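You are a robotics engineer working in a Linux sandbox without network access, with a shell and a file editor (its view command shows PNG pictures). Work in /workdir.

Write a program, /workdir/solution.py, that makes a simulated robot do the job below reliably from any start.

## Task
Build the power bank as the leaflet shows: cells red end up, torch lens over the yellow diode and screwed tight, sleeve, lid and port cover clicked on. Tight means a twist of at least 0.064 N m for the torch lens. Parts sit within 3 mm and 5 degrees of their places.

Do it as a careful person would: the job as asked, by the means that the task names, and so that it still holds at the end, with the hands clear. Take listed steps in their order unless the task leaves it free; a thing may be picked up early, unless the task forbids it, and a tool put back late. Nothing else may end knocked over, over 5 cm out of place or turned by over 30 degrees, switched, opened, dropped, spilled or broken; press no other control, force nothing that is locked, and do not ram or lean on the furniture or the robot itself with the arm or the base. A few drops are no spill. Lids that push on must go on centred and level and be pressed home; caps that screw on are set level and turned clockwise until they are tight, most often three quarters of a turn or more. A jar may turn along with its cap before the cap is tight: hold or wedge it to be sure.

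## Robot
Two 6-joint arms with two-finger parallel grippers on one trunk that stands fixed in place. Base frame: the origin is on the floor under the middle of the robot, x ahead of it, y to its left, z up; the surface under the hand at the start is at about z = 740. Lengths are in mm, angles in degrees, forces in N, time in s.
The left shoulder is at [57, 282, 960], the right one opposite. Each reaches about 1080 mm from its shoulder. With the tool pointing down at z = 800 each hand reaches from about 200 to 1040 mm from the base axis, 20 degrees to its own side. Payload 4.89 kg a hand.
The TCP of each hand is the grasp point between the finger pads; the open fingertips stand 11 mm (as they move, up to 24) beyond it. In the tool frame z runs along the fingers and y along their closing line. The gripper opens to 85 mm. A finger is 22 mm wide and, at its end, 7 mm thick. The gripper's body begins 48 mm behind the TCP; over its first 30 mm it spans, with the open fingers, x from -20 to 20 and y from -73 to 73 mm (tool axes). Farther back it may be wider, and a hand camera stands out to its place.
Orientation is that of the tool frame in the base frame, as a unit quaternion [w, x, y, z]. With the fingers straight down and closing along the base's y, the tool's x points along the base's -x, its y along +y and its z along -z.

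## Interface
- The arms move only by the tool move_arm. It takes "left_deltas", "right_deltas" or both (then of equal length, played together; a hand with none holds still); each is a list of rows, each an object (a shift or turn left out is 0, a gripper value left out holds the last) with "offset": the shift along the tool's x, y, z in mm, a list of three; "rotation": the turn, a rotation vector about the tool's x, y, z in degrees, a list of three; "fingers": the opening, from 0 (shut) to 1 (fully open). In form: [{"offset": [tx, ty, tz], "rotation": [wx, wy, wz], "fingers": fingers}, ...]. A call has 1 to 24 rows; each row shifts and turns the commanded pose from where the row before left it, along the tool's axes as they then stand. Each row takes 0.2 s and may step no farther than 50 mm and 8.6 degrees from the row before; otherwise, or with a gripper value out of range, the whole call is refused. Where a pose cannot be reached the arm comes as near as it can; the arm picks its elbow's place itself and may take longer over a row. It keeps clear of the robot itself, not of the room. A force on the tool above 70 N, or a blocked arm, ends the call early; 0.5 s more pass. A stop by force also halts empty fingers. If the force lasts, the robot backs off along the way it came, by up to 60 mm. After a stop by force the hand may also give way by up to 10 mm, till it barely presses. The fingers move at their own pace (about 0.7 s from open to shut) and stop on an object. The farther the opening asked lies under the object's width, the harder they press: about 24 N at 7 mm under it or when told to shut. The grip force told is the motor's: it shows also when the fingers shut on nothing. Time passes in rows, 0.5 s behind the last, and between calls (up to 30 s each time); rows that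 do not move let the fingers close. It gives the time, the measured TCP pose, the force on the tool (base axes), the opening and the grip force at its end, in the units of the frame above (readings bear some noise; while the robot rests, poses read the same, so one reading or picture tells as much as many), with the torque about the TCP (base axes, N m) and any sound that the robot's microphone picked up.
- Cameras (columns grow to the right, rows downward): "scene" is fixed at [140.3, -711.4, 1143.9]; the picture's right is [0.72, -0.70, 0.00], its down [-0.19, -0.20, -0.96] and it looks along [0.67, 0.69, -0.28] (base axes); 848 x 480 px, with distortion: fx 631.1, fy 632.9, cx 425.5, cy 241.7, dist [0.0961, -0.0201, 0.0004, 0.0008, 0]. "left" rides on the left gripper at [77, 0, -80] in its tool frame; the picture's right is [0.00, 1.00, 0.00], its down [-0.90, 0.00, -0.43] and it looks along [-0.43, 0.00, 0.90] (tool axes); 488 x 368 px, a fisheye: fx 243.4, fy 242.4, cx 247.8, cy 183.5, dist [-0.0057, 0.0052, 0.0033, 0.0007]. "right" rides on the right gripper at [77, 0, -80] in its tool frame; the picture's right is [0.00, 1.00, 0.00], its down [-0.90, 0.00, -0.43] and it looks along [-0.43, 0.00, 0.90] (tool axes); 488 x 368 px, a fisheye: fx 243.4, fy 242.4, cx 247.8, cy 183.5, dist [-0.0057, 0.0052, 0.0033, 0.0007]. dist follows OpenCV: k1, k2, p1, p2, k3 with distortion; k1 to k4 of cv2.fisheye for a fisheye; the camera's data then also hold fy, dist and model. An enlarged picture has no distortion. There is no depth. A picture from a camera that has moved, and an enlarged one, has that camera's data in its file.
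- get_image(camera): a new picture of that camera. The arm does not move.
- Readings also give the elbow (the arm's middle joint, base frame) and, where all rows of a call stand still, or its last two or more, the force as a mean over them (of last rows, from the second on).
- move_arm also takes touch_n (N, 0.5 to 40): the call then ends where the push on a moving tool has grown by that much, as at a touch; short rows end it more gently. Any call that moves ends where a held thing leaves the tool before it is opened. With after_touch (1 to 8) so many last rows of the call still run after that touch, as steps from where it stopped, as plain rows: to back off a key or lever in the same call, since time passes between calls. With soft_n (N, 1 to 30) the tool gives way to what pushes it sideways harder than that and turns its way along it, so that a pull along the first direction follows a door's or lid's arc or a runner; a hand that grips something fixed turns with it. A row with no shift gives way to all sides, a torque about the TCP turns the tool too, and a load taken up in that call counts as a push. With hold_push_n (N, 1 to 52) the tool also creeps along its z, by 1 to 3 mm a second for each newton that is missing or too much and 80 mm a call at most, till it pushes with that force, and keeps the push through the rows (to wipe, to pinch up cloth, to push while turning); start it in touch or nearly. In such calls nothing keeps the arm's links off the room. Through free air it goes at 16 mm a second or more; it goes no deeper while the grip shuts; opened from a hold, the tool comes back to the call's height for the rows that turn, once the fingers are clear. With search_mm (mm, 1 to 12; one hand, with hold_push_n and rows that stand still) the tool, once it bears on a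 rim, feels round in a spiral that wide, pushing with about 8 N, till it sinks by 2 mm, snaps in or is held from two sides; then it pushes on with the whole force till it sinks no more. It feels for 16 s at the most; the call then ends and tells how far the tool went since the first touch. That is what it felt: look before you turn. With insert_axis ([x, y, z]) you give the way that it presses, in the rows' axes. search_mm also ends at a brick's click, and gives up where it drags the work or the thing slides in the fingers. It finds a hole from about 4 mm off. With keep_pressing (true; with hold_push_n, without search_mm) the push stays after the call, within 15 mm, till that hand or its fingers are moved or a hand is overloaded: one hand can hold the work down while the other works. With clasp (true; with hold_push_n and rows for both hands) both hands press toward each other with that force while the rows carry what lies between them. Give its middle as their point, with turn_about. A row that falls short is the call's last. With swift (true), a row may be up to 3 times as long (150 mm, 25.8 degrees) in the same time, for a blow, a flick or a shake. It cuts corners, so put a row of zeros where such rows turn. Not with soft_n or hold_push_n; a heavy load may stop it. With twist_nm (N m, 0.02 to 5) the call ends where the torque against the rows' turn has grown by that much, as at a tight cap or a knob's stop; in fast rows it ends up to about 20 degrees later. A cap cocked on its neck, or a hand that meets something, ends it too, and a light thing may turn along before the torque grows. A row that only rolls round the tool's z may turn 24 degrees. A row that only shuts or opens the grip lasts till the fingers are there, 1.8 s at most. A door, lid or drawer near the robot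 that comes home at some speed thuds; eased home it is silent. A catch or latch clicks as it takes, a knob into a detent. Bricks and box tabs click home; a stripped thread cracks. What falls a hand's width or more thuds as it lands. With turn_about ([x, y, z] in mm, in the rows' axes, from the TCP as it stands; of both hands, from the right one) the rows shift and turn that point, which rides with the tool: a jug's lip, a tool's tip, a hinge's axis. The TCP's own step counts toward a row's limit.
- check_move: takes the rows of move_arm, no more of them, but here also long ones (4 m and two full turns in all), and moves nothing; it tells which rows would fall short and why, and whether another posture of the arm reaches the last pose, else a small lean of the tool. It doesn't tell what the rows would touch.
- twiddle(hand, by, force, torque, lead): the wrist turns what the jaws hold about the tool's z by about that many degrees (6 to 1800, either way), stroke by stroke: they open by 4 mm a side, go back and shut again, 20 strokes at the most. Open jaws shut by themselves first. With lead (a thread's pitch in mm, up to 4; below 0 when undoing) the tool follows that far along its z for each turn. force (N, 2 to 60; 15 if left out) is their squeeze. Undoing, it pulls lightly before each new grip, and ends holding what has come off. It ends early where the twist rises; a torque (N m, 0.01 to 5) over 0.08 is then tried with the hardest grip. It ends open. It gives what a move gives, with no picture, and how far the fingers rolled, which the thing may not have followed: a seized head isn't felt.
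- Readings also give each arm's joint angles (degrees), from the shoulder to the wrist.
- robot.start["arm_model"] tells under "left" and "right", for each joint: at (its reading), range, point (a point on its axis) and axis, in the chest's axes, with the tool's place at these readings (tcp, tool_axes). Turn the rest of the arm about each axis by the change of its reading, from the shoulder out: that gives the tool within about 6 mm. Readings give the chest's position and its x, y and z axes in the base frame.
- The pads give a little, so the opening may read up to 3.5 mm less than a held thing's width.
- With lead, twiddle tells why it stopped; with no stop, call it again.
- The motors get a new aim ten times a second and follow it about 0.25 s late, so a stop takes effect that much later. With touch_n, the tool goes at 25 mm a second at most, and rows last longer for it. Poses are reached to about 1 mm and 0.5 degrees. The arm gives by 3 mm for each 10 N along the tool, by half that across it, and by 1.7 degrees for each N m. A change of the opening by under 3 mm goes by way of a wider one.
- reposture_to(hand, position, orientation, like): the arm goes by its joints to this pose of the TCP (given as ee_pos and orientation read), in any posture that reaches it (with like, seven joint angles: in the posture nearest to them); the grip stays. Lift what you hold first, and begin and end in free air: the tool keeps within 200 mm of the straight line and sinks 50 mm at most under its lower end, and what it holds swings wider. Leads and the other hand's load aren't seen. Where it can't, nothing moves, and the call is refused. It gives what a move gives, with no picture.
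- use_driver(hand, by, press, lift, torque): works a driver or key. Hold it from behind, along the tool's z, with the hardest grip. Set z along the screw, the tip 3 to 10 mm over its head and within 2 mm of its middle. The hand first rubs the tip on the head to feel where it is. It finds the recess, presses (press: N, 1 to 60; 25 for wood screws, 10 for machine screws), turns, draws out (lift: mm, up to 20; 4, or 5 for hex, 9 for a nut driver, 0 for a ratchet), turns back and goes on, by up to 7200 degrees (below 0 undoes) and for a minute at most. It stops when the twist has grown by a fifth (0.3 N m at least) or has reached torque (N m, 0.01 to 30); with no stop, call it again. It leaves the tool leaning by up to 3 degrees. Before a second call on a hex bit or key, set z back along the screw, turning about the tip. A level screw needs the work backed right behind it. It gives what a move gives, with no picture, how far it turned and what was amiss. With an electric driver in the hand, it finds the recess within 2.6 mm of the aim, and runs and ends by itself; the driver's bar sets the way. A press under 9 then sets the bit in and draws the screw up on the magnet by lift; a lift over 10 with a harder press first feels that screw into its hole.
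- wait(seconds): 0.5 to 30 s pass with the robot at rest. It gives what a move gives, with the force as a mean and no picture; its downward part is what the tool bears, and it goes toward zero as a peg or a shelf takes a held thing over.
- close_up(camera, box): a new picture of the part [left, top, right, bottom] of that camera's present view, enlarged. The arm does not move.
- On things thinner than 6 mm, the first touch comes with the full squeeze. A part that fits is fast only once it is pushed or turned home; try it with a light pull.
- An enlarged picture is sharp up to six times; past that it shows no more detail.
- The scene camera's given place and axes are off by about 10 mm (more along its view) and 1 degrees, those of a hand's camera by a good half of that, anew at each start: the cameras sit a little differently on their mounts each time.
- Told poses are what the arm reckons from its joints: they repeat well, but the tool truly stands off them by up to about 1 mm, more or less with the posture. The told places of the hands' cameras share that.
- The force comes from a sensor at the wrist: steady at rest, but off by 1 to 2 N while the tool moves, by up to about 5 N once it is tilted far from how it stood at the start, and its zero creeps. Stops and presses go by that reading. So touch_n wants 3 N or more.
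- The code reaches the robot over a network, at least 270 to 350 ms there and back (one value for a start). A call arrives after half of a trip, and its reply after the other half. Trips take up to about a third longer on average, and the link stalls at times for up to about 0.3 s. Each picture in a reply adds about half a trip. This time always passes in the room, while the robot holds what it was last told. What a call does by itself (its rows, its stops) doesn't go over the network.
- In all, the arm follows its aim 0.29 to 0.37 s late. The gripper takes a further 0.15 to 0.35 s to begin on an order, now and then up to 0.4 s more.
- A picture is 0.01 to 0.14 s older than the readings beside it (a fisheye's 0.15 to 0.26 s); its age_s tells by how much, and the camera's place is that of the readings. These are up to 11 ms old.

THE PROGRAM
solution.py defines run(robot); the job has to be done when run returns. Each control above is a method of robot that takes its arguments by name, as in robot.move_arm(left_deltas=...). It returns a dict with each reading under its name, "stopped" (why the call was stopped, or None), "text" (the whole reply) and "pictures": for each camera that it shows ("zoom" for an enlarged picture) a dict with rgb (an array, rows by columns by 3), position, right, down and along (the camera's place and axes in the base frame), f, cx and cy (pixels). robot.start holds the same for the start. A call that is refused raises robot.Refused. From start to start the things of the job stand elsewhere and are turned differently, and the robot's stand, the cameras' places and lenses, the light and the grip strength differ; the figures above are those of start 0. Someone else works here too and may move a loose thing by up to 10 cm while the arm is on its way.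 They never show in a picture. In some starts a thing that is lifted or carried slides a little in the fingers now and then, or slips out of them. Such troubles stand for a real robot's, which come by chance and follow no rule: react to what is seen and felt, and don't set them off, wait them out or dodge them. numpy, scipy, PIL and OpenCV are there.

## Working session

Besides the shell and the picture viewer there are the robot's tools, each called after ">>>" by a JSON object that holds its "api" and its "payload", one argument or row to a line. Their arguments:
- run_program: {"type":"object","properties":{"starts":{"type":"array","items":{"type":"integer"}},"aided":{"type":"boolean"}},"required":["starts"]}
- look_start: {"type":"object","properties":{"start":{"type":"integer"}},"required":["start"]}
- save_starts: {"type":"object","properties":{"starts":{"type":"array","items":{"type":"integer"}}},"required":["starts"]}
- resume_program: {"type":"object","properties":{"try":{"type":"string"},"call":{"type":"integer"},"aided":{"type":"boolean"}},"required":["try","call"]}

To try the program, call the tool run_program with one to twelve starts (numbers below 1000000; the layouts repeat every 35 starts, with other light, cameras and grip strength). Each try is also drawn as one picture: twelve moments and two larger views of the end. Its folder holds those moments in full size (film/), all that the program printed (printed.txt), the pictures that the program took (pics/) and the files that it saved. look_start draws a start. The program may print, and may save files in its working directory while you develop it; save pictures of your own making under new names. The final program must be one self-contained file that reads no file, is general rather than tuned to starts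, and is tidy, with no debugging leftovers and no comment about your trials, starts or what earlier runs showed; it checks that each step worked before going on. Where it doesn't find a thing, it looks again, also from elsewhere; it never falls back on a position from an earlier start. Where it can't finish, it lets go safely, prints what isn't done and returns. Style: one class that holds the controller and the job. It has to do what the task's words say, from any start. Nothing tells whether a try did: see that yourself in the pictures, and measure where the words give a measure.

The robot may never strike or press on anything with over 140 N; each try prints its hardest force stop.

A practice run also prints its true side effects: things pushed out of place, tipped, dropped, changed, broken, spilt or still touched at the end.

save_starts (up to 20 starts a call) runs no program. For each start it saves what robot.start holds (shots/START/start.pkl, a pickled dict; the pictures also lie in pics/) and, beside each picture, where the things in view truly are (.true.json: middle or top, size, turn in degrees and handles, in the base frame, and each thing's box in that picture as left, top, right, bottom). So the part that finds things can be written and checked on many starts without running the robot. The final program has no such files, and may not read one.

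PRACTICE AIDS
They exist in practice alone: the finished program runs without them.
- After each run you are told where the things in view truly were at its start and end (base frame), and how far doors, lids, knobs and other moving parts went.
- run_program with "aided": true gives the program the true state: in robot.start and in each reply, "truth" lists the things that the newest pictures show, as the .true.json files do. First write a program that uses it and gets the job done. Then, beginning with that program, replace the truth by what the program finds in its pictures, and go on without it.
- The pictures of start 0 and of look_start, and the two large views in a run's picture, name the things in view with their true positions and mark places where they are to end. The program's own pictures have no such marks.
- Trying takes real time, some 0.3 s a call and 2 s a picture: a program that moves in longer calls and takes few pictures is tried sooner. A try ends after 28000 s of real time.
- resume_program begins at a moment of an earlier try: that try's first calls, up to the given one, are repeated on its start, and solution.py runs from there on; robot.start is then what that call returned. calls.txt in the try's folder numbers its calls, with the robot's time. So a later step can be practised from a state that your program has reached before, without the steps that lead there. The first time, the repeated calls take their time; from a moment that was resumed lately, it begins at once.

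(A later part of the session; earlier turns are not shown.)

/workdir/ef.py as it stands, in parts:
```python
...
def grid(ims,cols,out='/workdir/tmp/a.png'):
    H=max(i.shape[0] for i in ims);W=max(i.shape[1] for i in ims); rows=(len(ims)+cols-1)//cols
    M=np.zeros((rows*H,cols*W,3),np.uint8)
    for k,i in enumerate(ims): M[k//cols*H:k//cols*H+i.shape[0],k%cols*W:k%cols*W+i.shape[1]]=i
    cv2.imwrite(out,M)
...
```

```bash
cd /workdir; cat solution.py; cat dev/sh.py; cat dev/log.sh; cat truthlist.py 2>/dev/null || cat dev/truthlist.py; cat dev/lib0.py 2>/dev/null || cat lib0.py
```

```text
import sys; sys.path.insert(0,'/workdir/dev')
from ph import *
def run(robot):
    s=P(robot); h='left'
    def tr(*names):
        z=s.zoom(h,[865,-45,840],70,'x')
        print('   ',[(t['name'][:8],t['centre'],t['yaw'],t['tilt']) for t in z['truth'] if any(n in t['name'] for n in ('lid','sleeve','shell'))])
    A=up(s.aim[h],-5)
    for d in (0,5,7,9,11,13):
        r=s.go(h,up(A,-d),step=2,still=3,tag='down')
        if r.get('heard'): break
    s.go(h,up(A,0),still=3,tag='relax'); s.go(h,up(A,5),still=3,tag='pull'); tr()
    if s.last['left_wrist_force'][2]<-4: return
    s.go(h,up(A,-8),step=3,touch_n=6,tag='fast'); s.go(h,up(A,0),still=3,tag='relax'); s.go(h,up(A,5),still=3,tag='pull'); tr()
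    if s.last['left_wrist_force'][2]<-4: return
    s.go(h,up(A,-1),step=3,still=3,tag='rest'); s.grip(h,62);  s.go(h,still=3); s.grip(h,0); s.go(h,up(A,5),still=3,tag='pull'); tr()
import sys,pickle,cv2,numpy as np
sys.path.insert(0,'/workdir')
from ef import grid
S=pickle.load(open(sys.argv[1]+'/shots.pkl','rb')); cols=int(sys.argv[2]); sz=int(sys.argv[3]); pat=sys.argv[4:]
ims=[]
for i,z in enumerate(S):
    if pat and not any(p==str(i) or (not p.isdigit() and p in z['tag']) for p in pat): continue
    k=sz/max(z['rgb'].shape[:2]); im=cv2.resize(z['rgb'][...,::-1],None,fx=k,fy=k,interpolation=cv2.INTER_AREA); cv2.putText(im,f"{i} {z['tag']}",(3,14),0,.5,(0,255,255),1); ims.append(im)
grid(ims,cols)
sed 's/the force on the tool changed by as much as was asked//g; s/the commanded pose now lies on the row.s line, as far along as the tool got//g; s/{.stopped in row[^}]*}//' $1/printed.txt | cut -c1-${2:-220}
import json,pickle,numpy as np
for s in range(35):
    T={}
    for c in ['scene','left','right']:
        for t in json.load(open(f'shots/{s}/pics/000_{c}.true.json'))['things']:
            T[(t['name'],tuple(t['centre']))]=t
    m=[k[1] for k in T if k[0]=='minus plate'][0]
    off=np.array(m[:2])-[760,-200]
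    nom=[(x,y) for x in (745,805) for y in (255,213,171,129,87)]
    odd=[]
    for k in T:
        if k[0]=='battery cell':
            p=np.array(k[1][:2])-off
            if min(np.hypot(*(p-n)) for n in nom)>1: odd.append((*[int(v) for v in p],int(k[1][2]),T[k]['tilt']))
    st=pickle.load(open(f'shots/{s}/start.pkl','rb'))
    h=[(k[0][:4],*[int(v) for v in np.array(k[1][:2])-off],T[k]['tilt']) for k in T if 'holder' in k[0]]
    print(s,off.astype(int),h,odd,set(k[0] for k in T)-{'battery cell','minus plate','plus plate','circuit board','case sleeve','deep cell holder','shallow cell holder'} or '',[int(v) for v in st['left_ee_pos']],[int(v) for v in st['right_ee_pos']],[int(v) for v in st['chest position']])
import numpy as np, cv2, json, pickle
from scipy.spatial.transform import Rotation as Rot
def down(yaw=0.,pitch=0.):
    R=np.array([[-1,0,0],[0,1,0],[0,0,-1.]])
    return Rot.from_euler('z',yaw,degrees=True).as_matrix()@R@Rot.from_euler('y',pitch,degrees=True).as_matrix()
class B:
    def __init__(s,robot):
        s.r=robot; s.last=robot.start
        if 'left_ee_pos' not in s.last: s.last=robot.wait(seconds=0.5)
        s.cmd={h:s.pose(h) for h in ('left','right')}
    def pose(s,h):
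        q=s.last[h+'_orientation']
        return np.array(s.last[h+'_ee_pos']),Rot.from_quat([*q[1:],q[0]]).as_matrix()
    def rows(s,h,p,R,step=45,astep=8,fingers=None):
        p0,R0=s.cmd[h]
        rv=Rot.from_matrix(R0.T@R).as_rotvec()
        n=int(max(1,np.ceil(np.linalg.norm(p-p0)/step),np.ceil(np.degrees(np.linalg.norm(rv))/astep)))
        out=[]
        for i in range(n):
            Ri=R0@Rot.from_rotvec(rv*i/n).as_matrix()
            d={'offset':(Ri.T@(p-p0)/n).tolist(),'rotation':(np.degrees(rv)/n).tolist()}
            if fingers is not None: d['fingers']=fingers
            out.append(d)
        return out
    def go(s,h,p,R=None,step=45,astep=8,fingers=None,**kw):
        p=np.array(p,float)
        if R is None: R=s.cmd[h][1]
        rows=s.rows(h,p,R,step,astep,fingers)
        for i in range(0,len(rows),24):
            s.last=s.r.move_arm(**{h+'_deltas':rows[i:i+24]},**kw)
            if s.last['stopped']: break
        s.cmd[h]=(p,R)
        if s.last['stopped']: s.cmd[h]=s.pose(h)
        s.show(h,p)
        return s.last
    def show(s,h,p=None):
        L=s.last
        print(f"t{L['time']} {h} want {None if p is None else np.round(p,1)} at {L[h+'_ee_pos']} q {L[h+'_orientation']} F {L[h+'_wrist_force']} T {L[h+'_ft_torque']} w {L[h+'_grip_width']} g {L[h+'_grip_force']} stop {L['stopped']} pics {list(L.get('pictures',{}))}", {k:v for k,v in L.items() if not k.startswith(('left_','right_','chest')) and k not in ('time','stopped','text','pictures','truth')})
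    def fine(s,h,p,R=None,n=2,**kw):
        p=np.array(p,float)
        if R is None: R=s.cmd[h][1]
        s.cmd[h]=s.pose(h); s.go(h,p,R,**kw)
        for i in range(n):
            s.cmd[h]=s.pose(h)
            if np.linalg.norm(s.cmd[h][0]-p)<0.2: break
            s.go(h,p,R)
    def zoom(s,h,P,rad,tag=''):
        p,R=s.pose(h)
        c=p+R@[77,0,-80.5]; a=np.radians(25.6)
        Rc=R@np.array([[0,1,0],[-np.cos(a),0,-np.sin(a)],[-np.sin(a),0,np.cos(a)]]).T
        v=Rc.T@(np.array(P)-c); d=np.linalg.norm(v); th=np.arccos(v[2]/d); ph=np.arctan2(v[1],v[0])
        k=s.K[h]; u=k['cx']+k['f']*th*np.cos(ph); w=k['cy']+k['f']*th*np.sin(ph); r=k['f']*np.arctan(rad/d)
        box=[int(max(0,u-r)),int(max(0,w-r)),int(min(488,u+r)),int(min(368,w+r))]
        rep=s.r.close_up(camera=h,box=box); z=rep['pictures']['zoom']
        z['tag']=tag; z['hand']=h; z['tool']=(p,R); z['truth']=rep.get('truth'); s.shots.append(z)
        print('zoom',tag,box,z['f'],z['cx'],z['cy'])
        return z
    shots=[]
    K={}
    def view(s,h,P,yaw,pitch,dist,rad,ang=15,tag=''):
        R=down(yaw,pitch); a=np.radians(ang)
        tcp=np.array(P)-R@(np.array([77,0,-80.5])+dist*np.array([-np.sin(a),0,np.cos(a)]))
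        s.cmd[h]=s.pose(h)
        s.go(h,tcp,R)
        return s.zoom(h,P,rad,tag)
    def save(s,name='shots.pkl'):
        pickle.dump(s.shots,open(name,'wb'))
```

View /workdir/start0/pics/000_scene.png

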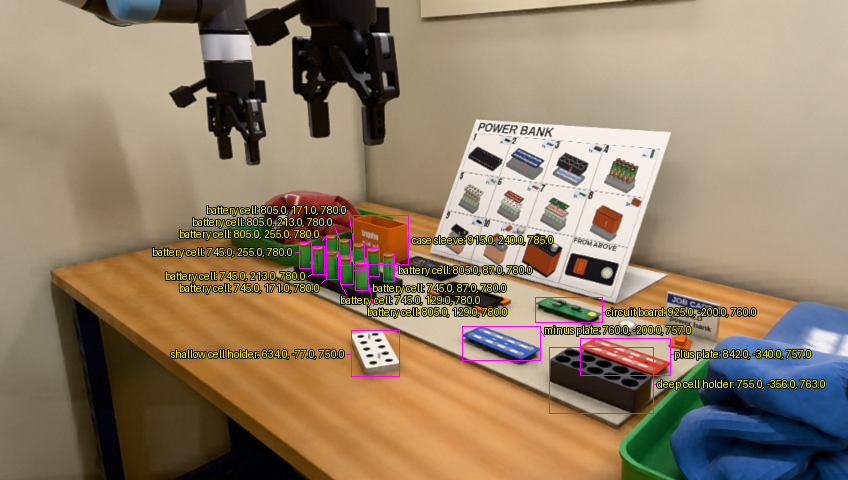

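```bash
cd /workdir; python truthlist.py; python - <<'E'
import pickle
for r in ['005','006','008','009','010','011','012','020','021']:
    S=pickle.load(open(f'runs/{r}_start0/shots.pkl','rb'))
    print(r,[(i,z['tag']) for i,z in enumerate(S)])
E
cat m1.py m2.py m3.py m4.py m5.py m6.py | head -150
```

```text
0 [0 0] [('deep', 755, -356, 0), ('shal', 634, -77, 0)] []  [643, 273, 984] [533, -171, 1069] [0, 0, 959]
1 [0 0] [('deep', 760, -340, 0), ('shal', 652, 51, 4)] []  [553, 245, 998] [638, -258, 1064] [0, 0, 960]
2 [   0 -100] [('deep', 735, -331, 0), ('shal', 728, -64, 0)] [(756, 302, 780, 0), (849, 62, 780, 0)]  [545, 127, 1089] [638, -387, 1056] [0, 0, 960]
3 [ 0 50] [('deep', 732, -330, 0), ('shal', 648, -166, 0)] []  [562, 290, 987] [631, -172, 1033] [0, 0, 959]
4 [0 0] [('deep', 651, -59, 4), ('shal', 623, -176, 0)] []  [647, 227, 1090] [582, -238, 1032] [0, 0, 960]
5 [0 0] [('deep', 682, -25, 8), ('shal', 842, -200, 0)] []  [669, 354, 1069] [520, -207, 1019] [0, 0, 960]
6 [0 0] [('deep', 631, -112, 0), ('shal', 645, 12, 0)] [(1076, 232, 772, 0)]  [627, 337, 1046] [643, -275, 981] [0, 0, 960]
7 [  0 100] [('deep', 698, -346, 10), ('shal', 842, -200, 0)] [(750, 283, 780, 0)]  [607, 387, 992] [647, -203, 1055] [0, 0, 960]
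8 [  0 100] [('deep', 632, -265, 0), ('shal', 751, -60, 0)] []  [678, 368, 997] [418, -559, 1093] [0, 0, 959]
9 [0 0] [('deep', 760, -340, 0), ('shal', 707, -73, 0)] []  [523, 200, 1018] [511, -228, 1070] [0, 0, 959]
10 [  50 -100] [('deep', 737, -332, 0), ('shal', 651, 16, 0)] []  [542, 143, 1080] [662, -303, 1005] [0, 0, 960]
11 [  50 -100] [('deep', 716, -320, 0), ('shal', 747, 6, 0)] []  [592, 205, 1039] [583, -327, 988] [0, 0, 960]
12 [ 0 50] [('deep', 621, -103, 0), ('shal', 684, 16, 9)] []  [592, 329, 1081] [667, -211, 1048] [0, 0, 960]
13 [0 0] [('deep', 660, -331, 4), ('shal', 710, -85, 0)] []  [667, 366, 1017] [531, -177, 1039] [0, 0, 960]
14 [ 50 -50] [('deep', 665, -242, 5), ('shal', 842, -200, 0)] []  [522, 206, 1045] [665, -391, 1067] [0, 0, 959]
15 [  50 -100] [('deep', 754, -352, 0), ('shal', 645, -140, 0)] [(754, 301, 780, 0)]  [606, 253, 1011] [508, -236, 1089] [0, 0, 960]
16 [ 50 -50] [('deep', 695, -64, 7), ('shal', 650, -176, 4)] []  [525, 194, 1069] [522, -202, 994] [0, 0, 960]
17 [0 0] [('deep', 825, -195, 0), ('shal', 694, -59, 7)] [(755, 297, 780, 0)]  [554, 235, 1071] [531, -177, 1057] [0, 0, 960]
18 [0 0] [('deep', 623, -313, 0), ('shal', 710, 5, 0)] [(852, 62, 780, 0)]  [560, 272, 991] [587, -220, 1053] [0, 0, 960]
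19 [   0 -100] [('deep', 760, -340, 0), ('shal', 661, -154, 5)] []  [677, 245, 1026] [551, -251, 1054] [0, 0, 960]
20 [ 0 50] [('deep', 777, -49, 0), ('shal', 842, -200, 0)] []  [523, 301, 1040] [538, -152, 1080] [0, 0, 960]
21 [0 0] [('deep', 692, -68, 7), ('shal', 842, -200, 0)] []  [621, 246, 1091] [637, -320, 1025] [0, 0, 959]
22 [ 0 50] [('deep', 1023, -338, 5), ('shal', 744, -6, 0)] [(838, 67, 780, 0)]  [508, 311, 1042] [541, -146, 1070] [0, 0, 960]
23 [ 0 50] [('deep', 726, -357, 0), ('shal', 678, 18, 6)] []  [667, 408, 992] [681, -264, 1059] [0, 0, 959]
24 [0 0] [('deep', 680, -318, 5), ('shal', 763, 2, 0)] [(760, 310, 780, 0), (972, 61, 780, 0)]  [572, 285, 996] [598, -183, 1044] [0, 0, 960]
25 [   0 -100] [('deep', 760, -340, 0), ('shal', 615, -250, 0)] [(862, 61, 780, 0)]  [525, 194, 1067] [548, -260, 1074] [0, 0, 960]
26 [0 0] [('deep', 616, -215, 0), ('shal', 702, -65, 11)] []  [684, 317, 1016] [634, -269, 1032] [0, 0, 959]
27 [  50 -100] [('deep', 778, -45, 0), ('shal', 645, 60, 0)] []  [712, 257, 990] [642, -307, 1032] [0, 0, 960]
28 [  0 100] [('deep', 657, -176, 5), ('shal', 637, 54, 0)] []  [566, 367, 995] [645, -170, 1016] [0, 0, 960]
29 [0 0] [('deep', 642, -105, 0), ('shal', 693, 5, 7)] []  [632, 240, 1024] [609, -254, 1090] [0, 0, 960]
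30 [ 0 50] [('deep', 651, -120, 4), ('shal', 842, -200, 0)] []  [623, 273, 1062] [652, -173, 1009] [0, 0, 960]
31 [ 50 -50] [('deep', 733, -67, 0), ('shal', 703, -315, 8)] []  [300, 509, 985] [703, -310, 1022] [0, 0, 960]
32 [0 0] [('deep', 724, -330, 0), ('shal', 672, -58, 7)] [(837, 67, 780, 0)]  [505, 242, 1048] [589, -246, 1040] [0, 0, 960]
33 [  0 -50] [('deep', 665, -91, 0), ('shal', 616, -295, 0)] []  [612, 187, 1069] [636, -402, 1043] [0, 0, 960]
34 [0 0] [('deep', 675, -370, 5), ('shal', 647, -204, 0)] []  [676, 335, 983] [645, -217, 1059] [0, 0, 960]
005 [(0, 'minus'), (1, 'minus'), (2, 'minus'), (3, 'minus'), (4, 'minus'), (5, 'minus'), (6, 'minus'), (7, 'minus'), (8, 'minus'), (9, 'minus'), (10, 'plus'), (11, 'plus'), (12, 'plus'), (13, 'deep'), (14, 'deep'), (15, 'deep'), (16, 'lens'), (17, 'lens'), (18, 'lens'), (19, 'cover'), (20, 'cover'), (21, 'cover'), (22, 'board'), (23, 'board'), (24, 'board'), (25, 'tray'), (26, 'tray'), (27, 'tray'), (28, 'shallow'), (29, 'shallow'), (30, 'shallow'), (31, 'lid'), (32, 'lid'), (33, 'sleeve'), (34, 'sleeve'), (35, 'cell'), (36, 'cell')]
006 [(0, 'scene'), (1, 'scene'), (2, 'scene'), (3, 'scene'), (4, 'cover'), (5, 'cover'), (6, 'cover'), (7, 'cover'), (8, 'room'), (9, 'room'), (10, 'room'), (11, 'room'), (12, 'lid'), (13, 'lid'), (14, 'room'), (15, 'room')]
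008 [(0, 'minus hover'), (1, 'minus pre'), (2, 'minus held'), (3, 'minus over'), (4, 'minus done'), (5, 'deep hover'), (6, 'deep pre'), (7, 'deep held'), (8, 'deep over'), (9, 'deep done')]
009 [(0, 'cell hover'), (1, 'cell pre'), (2, 'cell held'), (3, 'cell over'), (4, 'cell done'), (5, 'cell held'), (6, 'cell held'), (7, 'cell held'), (8, 'cell held'), (9, 'cell over'), (10, 'cell searched'), (11, 'cell done'), (12, 'cell hover'), (13, 'cell pre'), (14, 'cell held'), (15, 'cell held'), (16, 'cell held'), (17, 'cell searched'), (18, 'cell done'), (19, 'cell held'), (20, 'cell held'), (21, 'cell over'), (22, 'cell done')]
010 [(0, 'shallow hover'), (1, 'shallow pre'), (2, 'shallow held'), (3, 'shallow over'), (4, 'shallow in'), (5, 'shallow done'), (6, 'plus hover'), (7, 'plus pre'), (8, 'plus held'), (9, 'plus over'), (10, 'plus in'), (11, 'plus done'), (12, 'board hover'), (13, 'board pre'), (14, 'board held'), (15, 'board over'), (16, 'board in'), (17, 'board done'), (18, 'sleeve hover'), (19, 'sleeve pre'), (20, 'sleeve held'), (21, 'sleeve over'), (22, 'sleeve in'), (23, 'sleeve done')]
011 [(0, 'lid hover'), (1, 'lid pre'), (2, 'lid held'), (3, 'lid over'), (4, 'lid in'), (5, 'lid done'), (6, 'cover hover'), (7, 'cover pre'), (8, 'cover held'), (9, 'cover over'), (10, 'cover in'), (11, 'cover done'), (12, 'lens hover'), (13, 'lens pre'), (14, 'lens held'), (15, 'lens over'), (16, 'lens in')]
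012 [(0, 'cover hover'), (1, 'cover pre'), (2, 'cover held'), (3, 'cover over'), (4, 'cover in'), (5, 'cover done'), (6, 'lens hover'), (7, 'lens pre'), (8, 'lens held'), (9, 'lens over'), (10, 'lens in')]
020 [(0, 'x'), (1, 'x'), (2, 'x'), (3, 'x')]
021 [(0, 'x'), (1, 'x'), (2, 'x'), (3, 'x'), (4, 'x'), (5, 'x'), (6, 'x'), (7, 'x'), (8, 'x')]
from ef import *
S=pickle.load(open('runs/005_start0/shots.pkl','rb'))
def minus(l,b,px,py,r):
    pads=[circ(i*px,j*py/2,0,r,-BLUE) for i in range(-2,3) for j in(-1,1)]
    pads=[p[abs(p[:,4])>.6] for p in pads]
    return np.concatenate([rect(l,b,0,BLUE)]+pads)
sh=[z for z in S if z['tag']=='minus']
d=dict(l=107,b=43,px=21,py=21,r=4.5)
out=lambda l,b,**k: rect(l,b,0,BLUE)
pose,he,_=bundle(sh,out,d,[760,-200,758,0,0,-90],np.zeros(6),True,[],Ls=(50,30,15,8))
pose,he,d=bundle(sh,minus,d,pose,he,True,Ls=(6,6,6,4,3))
for z in sh:
    bundle([z],minus,d,pose,he,False,[],Ls=(3,3))
grid([draw(z,he,minus(**d),T6(pose)) for z in sh[:8]],4)
from ef import *
np.set_printoptions(suppress=True,linewidth=200)
S=pickle.load(open('runs/005_start0/shots.pkl','rb'))
he=np.array([-7.58,-1.75,-2.42,0.59,0.1,0.3])
G=lambda t:[z for z in S if z['tag']==t]
ims=[]
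def show(t,m,d,pose,k=(0,1,2)):
    for i in k: ims.append(draw(G(t)[i],he,m(**d),T6(pose)))
def holes(p,z,r,w): return np.concatenate([circ(i*p,j*p/2,z,r,w) for i in range(-2,3) for j in(-1,1)])
def plus(l,b,p,r,hx,hr,pz):
    h=holes(p,pz,r,-RED); h=h[abs(h[:,4])>.6]
    return np.r_[rect(l,b,0,RED),h,circ(hx,0,0,hr,-RED),circ(-hx,0,0,hr,-RED)]
d=dict(l=107,b=43,p=21.5,r=5,hx=32,hr=2.5,pz=0.2)
pose,_,d=bundle(G('plus'),plus,d,[842.7,-339.7,759,0,0,-90],he,Ls=(6,6,4,3,3))
def deep(l,b,p,r,h): return np.r_[rect(l,b,0,-LUM,zb=-h),holes(p,0,r,-LUM)]
d=dict(l=110,b=46,p=21.5,r=9.5,h=30)
pose,_,d=bundle(G('deep'),deep,d,[755.7,-355.7,779,0,0,-87],he,Ls=(6,6,4,3,3)); show('deep',deep,d,pose,(0,1))
def shallow(l,b,p,r): return np.r_[rect(l,b,0,np.array([0,0,1.])),holes(p,0,r,-LUM)]
d=dict(l=110,b=46,p=21.5,r=5)
pose,_,d=bundle(G('shallow'),shallow,d,[634.7,-77,753,0,0,63],he,Ls=(12,8,6,4,3,3)); show('shallow',shallow,d,pose,(0,1))
def board(l,b,hx,hr,dx,dr,dz): return np.r_[rect(l,b,0,GREEN,m=2),circ(hx,0,0,hr,-LUM),circ(-hx,0,0,hr,-LUM),circ(dx,0,dz,dr,-BLUE,zb=0)]
d=dict(l=98,b=36,hx=32,hr=2.5,dx=42,dr=6,dz=3)
pose,_,d=bundle(G('board'),board,d,[925.7,-199.7,758.5,0,0,-90],he,Ls=(6,6,4,3,3)); show('board',board,d,pose,(0,2))
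def lens(r): return circ(0,0,0,r,LUM,32)
pose,_,d=bundle(G('lens'),lens,dict(r=8.5),[925.7,-290,762,0,0,0],he,Ls=(30,20,10,6,4),dof=(0,1,2)); show('lens',lens,d,pose,(0,1))
def cover(l,b,t): return rect(l,b,0,RED,zb=-t,m=4,n=(10,8))
pose,_,d=bundle(G('cover'),cover,dict(l=30,b=20,t=2.5),[934,-368,751,0,0,15],he,Ls=(50,30,10,6,4),dof=(0,1,2,5)); show('cover',cover,d,pose,(1,2))
def jig(l,b,t):
    m=rect(l,b,0,RED,zb=-t,m=1,n=(60,30)); return m[(abs(m[:,0])>l/2-20)&(abs(m[:,1])>b/2-20)]
pose,_,d=bundle(G('tray'),jig,dict(l=130,b=66,t=5),[855,-40,754,0,0,-90],he,Ls=(30,20,10,6,4),dof=(0,1,2,5)); show('tray',jig,d,pose,(0,2))
grid(ims,4)
from ef import *
np.set_printoptions(suppress=True,linewidth=200)
S=pickle.load(open('runs/005_start0/shots.pkl','rb'))
he=np.array([-7.58,-1.75,-2.42,0.59,0.1,0.3])
G=lambda t:[z for z in S if z['tag']==t]
def lens(r): return circ(0,0,0,r,LUM,32)
pose,_,d=bundle(G('lens'),lens,dict(r=9.5),[925.5,-299.8,761.5,0,0,0],he,Ls=(8,6,4,4),dof=(0,1,2))
def tri(obs):
    A=0;b=0
    for z,u,h in obs:
        Tc=camT(z)@T6(h); d=Tc[:3,:3]@[(u[0]-z['cx'])/z['f'],(u[1]-z['cy'])/z['f'],1]; d/=np.linalg.norm(d); M=np.eye(3)-np.outer(d,d); A=A+M; b=b+M@Tc[:3,3]
    return np.linalg.solve(A,b)
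c=G('cover'); 
print('cover tab', tri([(c[1],(377,383),he),(c[2],(196,365),he)]))
def sleeve(l,b,w): return np.r_[rect(l,b,0,RED,zb=-74,m=6)]
def cells(r,r2): return np.concatenate([circ(0,y,0,r,RED) for y in(-42,0,42)]+[circ(0,y,0,r2,-RED) for y in(-42,0,42)])
def gr(im,res,step=10):
    im=np.clip(255*(im/255.)**.55,0,255).astype(np.uint8); H,W=im.shape[:2]
    for k in range(-20,21):
        x=W//2+k*step*res; y=H//2+k*step*res
        cv2.line(im,(x,0),(x,8 if k else 20),(0,0,255)); cv2.line(im,(0,y),(8 if k else 20,y),(0,0,255))
    return im
t=G('tray'); l=G('lid')
ims=[gr(ortho(t[i],he,[865.2,-44.8,759],(75,40),6,-90),6) for i in (0,1)]
ims+=[gr(ortho(l[i],np.zeros(6),[915,95,762],(75,40),6,-90),6) for i in (0,1)]
ims+=[gr(np.hstack([ortho(c[i],he,[925.5,-370,751.5],(25,26),9,15) for i in (0,1)]),9),np.hstack([draw(G('lens')[i],he,lens(**d),T6(pose))[:480,:450] for i in (0,2)])]
ims+=[cv2.resize(z['rgb'][...,::-1],(480,480)) for z in G('cell')[:1]+G('sleeve')[:1]]
grid(ims,2)
from ef import *
np.set_printoptions(suppress=True,linewidth=200)
S=pickle.load(open('runs/006_start0/shots.pkl','rb')); S5=pickle.load(open('runs/005_start0/shots.pkl','rb'))
he=np.array([-7.58,-1.75,-2.42,0.59,0.1,0.3])
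G=lambda t,S=S:[z for z in S if z['tag']==t]
ims=[]
def show(t,m,d,pose,k=(0,1,2),S=S,he=he):
    for i in k: ims.append(draw(G(t,S)[i],he,m(**d),T6(pose)))
def tri(obs,he=he):
    A=0;b=0
    for z,u in obs:
        Tc=camT(z)@T6(he); d=Tc[:3,:3]@[(u[0]-z['cx'])/z['f'],(u[1]-z['cy'])/z['f'],1]; d/=np.linalg.norm(d); M=np.eye(3)-np.outer(d,d); A=A+M; b=b+M@Tc[:3,3]
    return np.linalg.solve(A,b).round(1)
def hit(z,u,zz,he=he):
    Tc=camT(z)@T6(he); d=Tc[:3,:3]@[(u[0]-z['cx'])/z['f'],(u[1]-z['cy'])/z['f'],1]; return (Tc[:3,3]+d*(zz-Tc[2,3])/d[2]).round(1)
def cover(l,b,t): return rect(l,b,0,RED,zb=-t,m=4,n=(10,8))
pose,_,d=bundle(G('cover'),cover,dict(l=34,b=26,t=3),[940.5,-369.8,752,0,0,16],he,Ls=(20,10,6,4,4),dof=(0,1,2,5))
def tab(l,b,h): return rect(l,b,h,RED,m=2,n=(10,4))
show('cover',lambda **k:np.r_[cover(**k),tab(24,12,10)],d,pose,(0,1,2,3))
def lid(l,b,t,fx,fl,fb,nx,nr,nz): return np.r_[rect(l,b,0,-LUM,m=6,zb=-t),rect(fl,fb,0,LUM,m=4,n=(8,8),x=fx),rect(fl-1.6,fb-1.6,0,-LUM,m=4,n=(8,8),x=fx),circ(nx,0,nz,nr,LUM,24)]
d=dict(l=116,b=52,t=8,fx=-27,fl=29,fb=37,nx=38,nr=7,nz=7)
pose,_,d=bundle(G('lid'),lid,d,[925.5,90,762,0,0,-90],he,Ls=(15,10,6,4,4),dof=(0,1,2,5)); show('lid',lid,d,pose,(0,1))
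R=G('room'); k=1/0.95
f=lambda i,x,y:(R[i],((x-464*(i%4))*k,(y-464-464*(i//4)*0)*k))
print('card top', tri([f(0,169,737),f(1,499,737)]),tri([f(0,241,737),f(1,572,737)]),'card bottom',hit(*f(0,175,709),748),hit(*f(0,238,709),748))
print('leaflet foot',hit(*f(3,1517,688),740),hit(*f(3,1786,681),740), 'top ray',[hit(*f(3,1546,878),z) for z in (930,950,970,990)])
print('bin R',[hit(*f(2,*u),790) for u in ((1218,480),(1212,718),(975,730))], 'cloth',[hit(*f(2,*u),755) for u in ((1192,722),(1190,880))],'mat',hit(*f(2,1256,504),748),hit(*f(2,1221,784),748),'table',hit(*f(2,1250,900),740))
g=lambda i,x,y:(R[i],((x-464*(i-2))*k,(y-928)*k)); z6=np.zeros(6)
print('bin L',[hit(*g(5,*u),790,z6) for u in ((1625,1062),(1623,1255),(1838,1062))],'mat',hit(*g(5,1614,1007),748,z6),hit(*g(5,1614,1216),748,z6), 'rack',[hit(*g(5,1578,1036),z,z6) for z in (765,768)],hit(*g(5,1578,1066),768,z6))
grid(ims,3)
exec(open('m4.py').read().split("def cover")[0])
L=G('lid')
print('neck',tri([(L[0],(713-488,704-488)),(L[1],(1156-976,726-488))]),'88',tri([(L[0],(781-488,738-488)),(L[1],(1256-976,733-488))]),'ports',tri([(L[0],(848-488,770-488)),(L[1],(1351-976,739-488))]),tri([(L[0],(817-488,781-488)),(L[1],(1333-976,762-488))]))
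def lid(l,b,fx,fl,fb,nx,nr,nz,lw):
    o=rect(l,b,0,-LUM,m=6); o=o[(o[:,4]>0)|(o[:,3]<0)]
    return np.r_[o,rect(fl,fb,0,LUM,m=4,n=(8,8),x=fx),rect(fl-2*lw,fb-2*lw,0,-LUM,m=4,n=(8,8),x=fx),circ(nx,0,nz,nr,LUM,24)]
def ports(fx,fl,fb,px,py,pl,pb):
    return np.concatenate([rect(fl+1,fb+1,0,LUM,m=4,n=(8,8),x=fx),rect(fl-1,fb-1,0,-LUM,m=4,n=(8,8),x=fx)]+[rect(pl+k,pb+k,0,LUM*k,m=1.5,n=(5,2),x=px,y=s*py) for s in(-1,1) for k in (-1,1)])
p0=tri([(L[0],(781-488,738-488)),(L[1],(1256-976,733-488))])
d=dict(fx=-28,fl=28,fb=36,px=-28,py=6.6,pl=12.5,pb=6)
pose,_,d=bundle(L,ports,d,[p0[0],p0[1]+3,p0[2],0,0,-90],he,Ls=(6,4,4,3,3),dof=(0,1,2,5),free_dims=['fl','fb','px','py','pl','pb'])
ims+=[ortho(z,he,pose[:3],(75,40),6,-90) for z in L]
print(pose)
import ef
def cover(l,b,t,tl,tb,h):
    return np.r_[rect(l,b,t,RED,zb=0,m=4,n=(10,8)),rect(tl,tb,h,RED,m=2,n=(10,4))]
C=G('cover')
d=dict(l=34,b=25.5,t=3,tl=24,tb=12,h=12); pose=np.array([941,-369.7,749,0,0,16.3])
m0=ef.measure
def meas(z,Tc,M,T,L):
    q,n,ok=m0(z,Tc,M,T,L); P,_=world(M,T,Tc); u=proj(z,Tc,P)
    ins=np.zeros(len(u),bool)
    for (l,b,z0,z1),sl in (((24,12,3,12),slice(0,36)),((34,25.5,0,3),slice(36,None))):
        B=np.array([[x*l/2,y*b/2,k] for x in(-1,1) for y in(-1,1) for k in(z0,z1)])@T[:3,:3].T+T[:3,3]
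        h=cv2.convexHull(proj(z,Tc,B).astype(np.float32))
        ins[sl]=[cv2.pointPolygonTest(h,tuple(p),True)>-6 for p in u[sl]]
    return q,n,ok&~ins
ef.measure=meas
pose,_,d=bundle(C,cover,d,pose,he,Ls=(10,6,4,4,4),dof=(0,1,2,5)); ims+=[np.hstack([draw(C[i],he,cover(**d),T6(pose))[:480,:450] for i in k]) for k in((0,1),(2,3))]
grid(ims,2)
exec(open('m4.py').read().split("def cover")[0])
import json
R=G('room'); k=1/0.95
sc=[json.load(open(f'runs/003_start0/pics/00{i}_zoom.json')) for i in (1,2,3,4)]
def tri2(obs):
    A=0;b=0
    for z,u,h in obs:
        Tc=camT(z)@T6(h); d=Tc[:3,:3]@[(u[0]-z['cx'])/z['f'],(u[1]-z['cy'])/z['f'],1]; d/=np.linalg.norm(d); M=np.eye(3)-np.outer(d,d); A=A+M; b=b+M@Tc[:3,3]
    return np.linalg.solve(A,b).round(1)
z6=np.zeros(6)
print('top -y',tri2([(sc[1],(1531-848,54),z6),(R[3],((1546-1392)*k,(878-464)*k),he)]))
print('foot -y',tri2([(sc[3],(1428-848,935-482),z6),(R[3],((1517-1392)*k,(688-464)*k),he)]),tri2([(R[1],((680-464)*k,(737-464)*k),he),(R[3],((1517-1392)*k,(688-464)*k),he)]))
print('foot +y',tri2([(sc[2],(120,757-482),z6),(R[3],((1786-1392)*k,(681-464)*k),he)]))
print('back',hit(R[0],(303*k,(831-464)*k),741))
for s in range(35):
    st=pickle.load(open(f'shots/{s}/start.pkl','rb')); out=[]
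    for h in ('left','right'):
```

```bash
cd /workdir; python dev/sh.py runs/006_start0 7 280; cp tmp/a.png tmp/b.png; python dev/sh.py runs/005_start0 6 300
```

```text
(no output)
```

View /workdir/tmp/a.png

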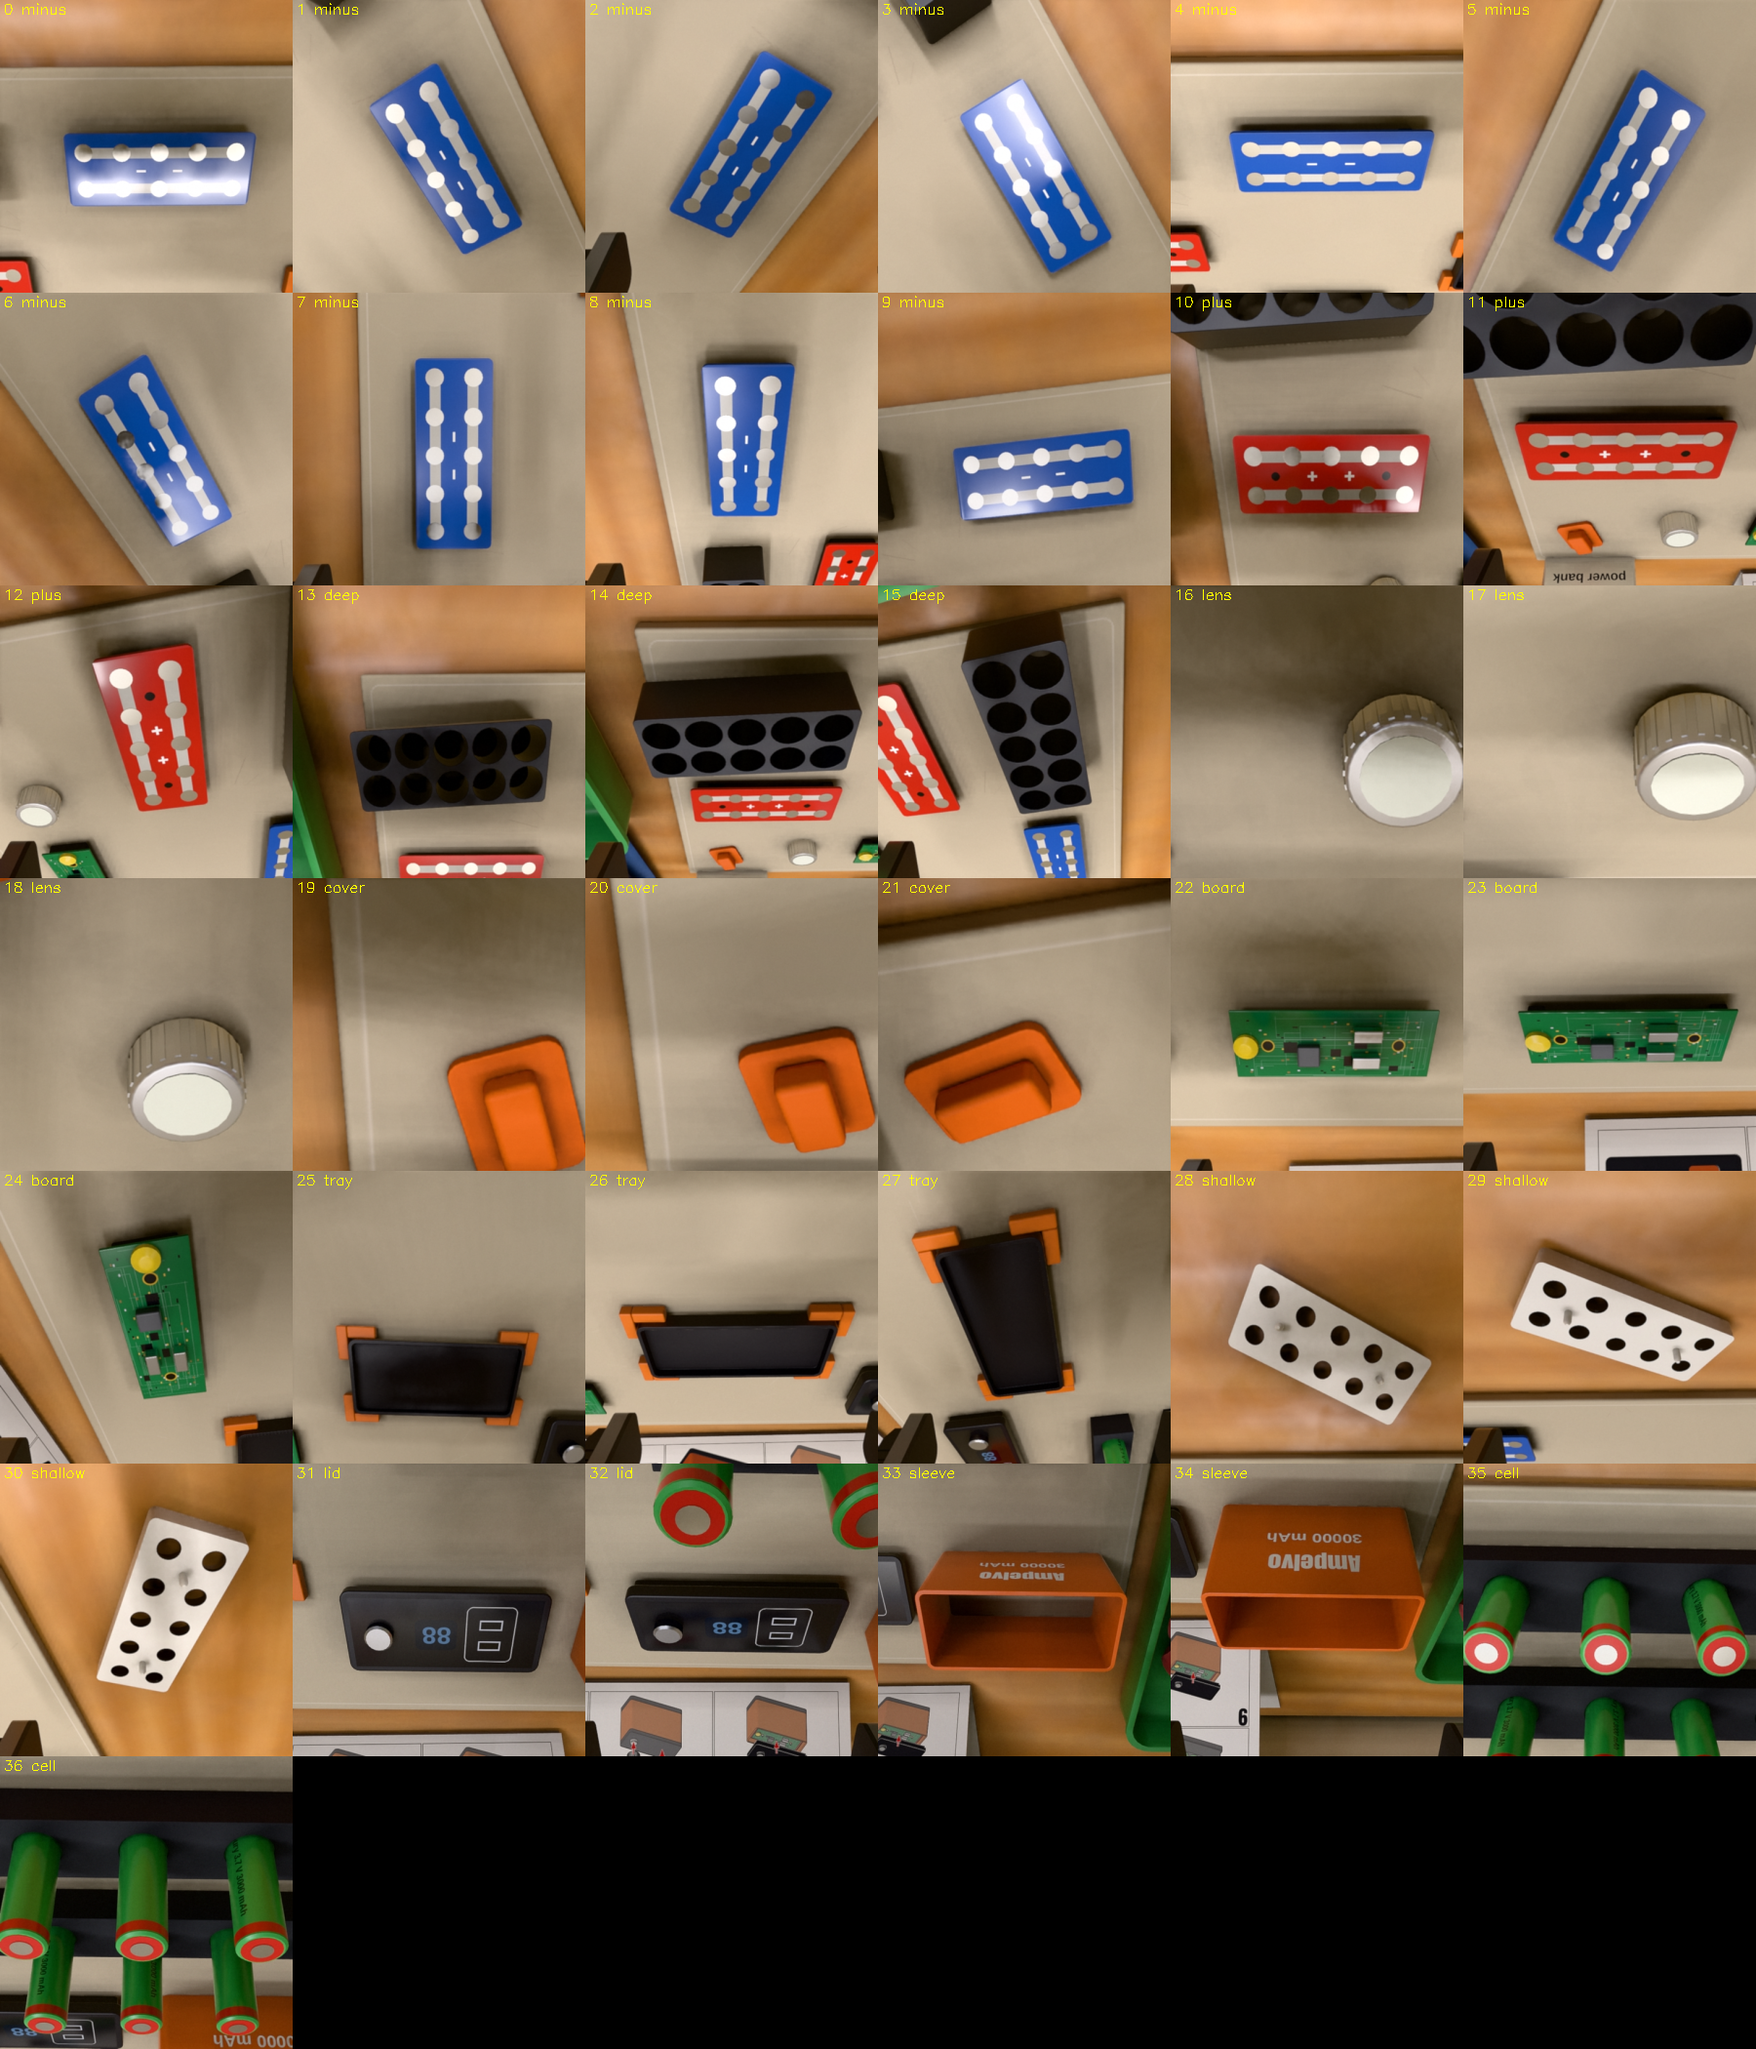

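View /workdir/tmp/b.png

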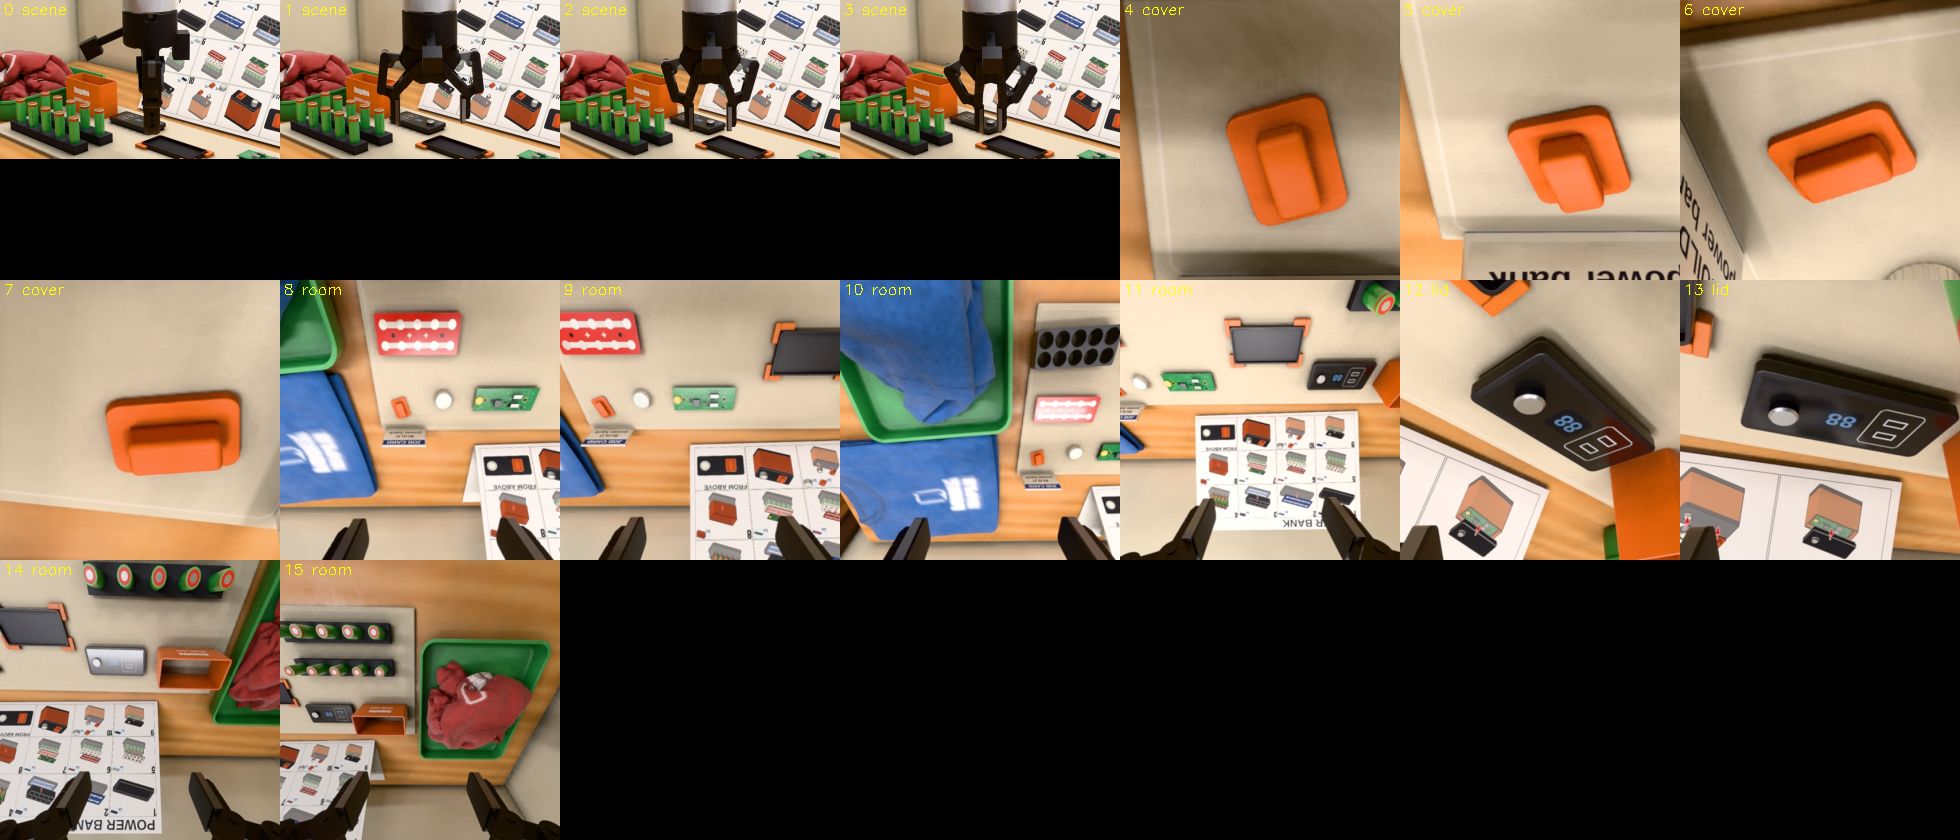

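```bash
cd /workdir; python - <<'E'
import pickle,cv2,numpy as np
from ef import grid
ims=[]
for r in ['008','009','010','011']:
    S=pickle.load(open(f'runs/{r}_start0/shots.pkl','rb'))
    for i,z in enumerate(S):
        if r=='009' and i not in (1,2,3,4,21,22): continue
        if 'hover' in z['tag'] or ' in' in z['tag']: continue
        k=240/max(z['rgb'].shape[:2]); im=cv2.resize(z['rgb'][...,::-1],None,fx=k,fy=k,interpolation=cv2.INTER_AREA); cv2.putText(im,f"{r} {i} {z['tag']}",(3,14),0,.5,(0,255,255),1); ims.append(im)
grid(ims,8)
ims=[]
for s in range(35):
    st=pickle.load(open(f'shots/{s}/start.pkl','rb'))
    im=st['pictures']['scene']['rgb'][...,::-1]
    im=cv2.resize(im,(380,215),interpolation=cv2.INTER_AREA); cv2.putText(im,str(s),(3,14),0,.5,(0,255,255),1); ims.append(im)
grid(ims,5,'tmp/b.png')
E
```

```text
(no output)
```

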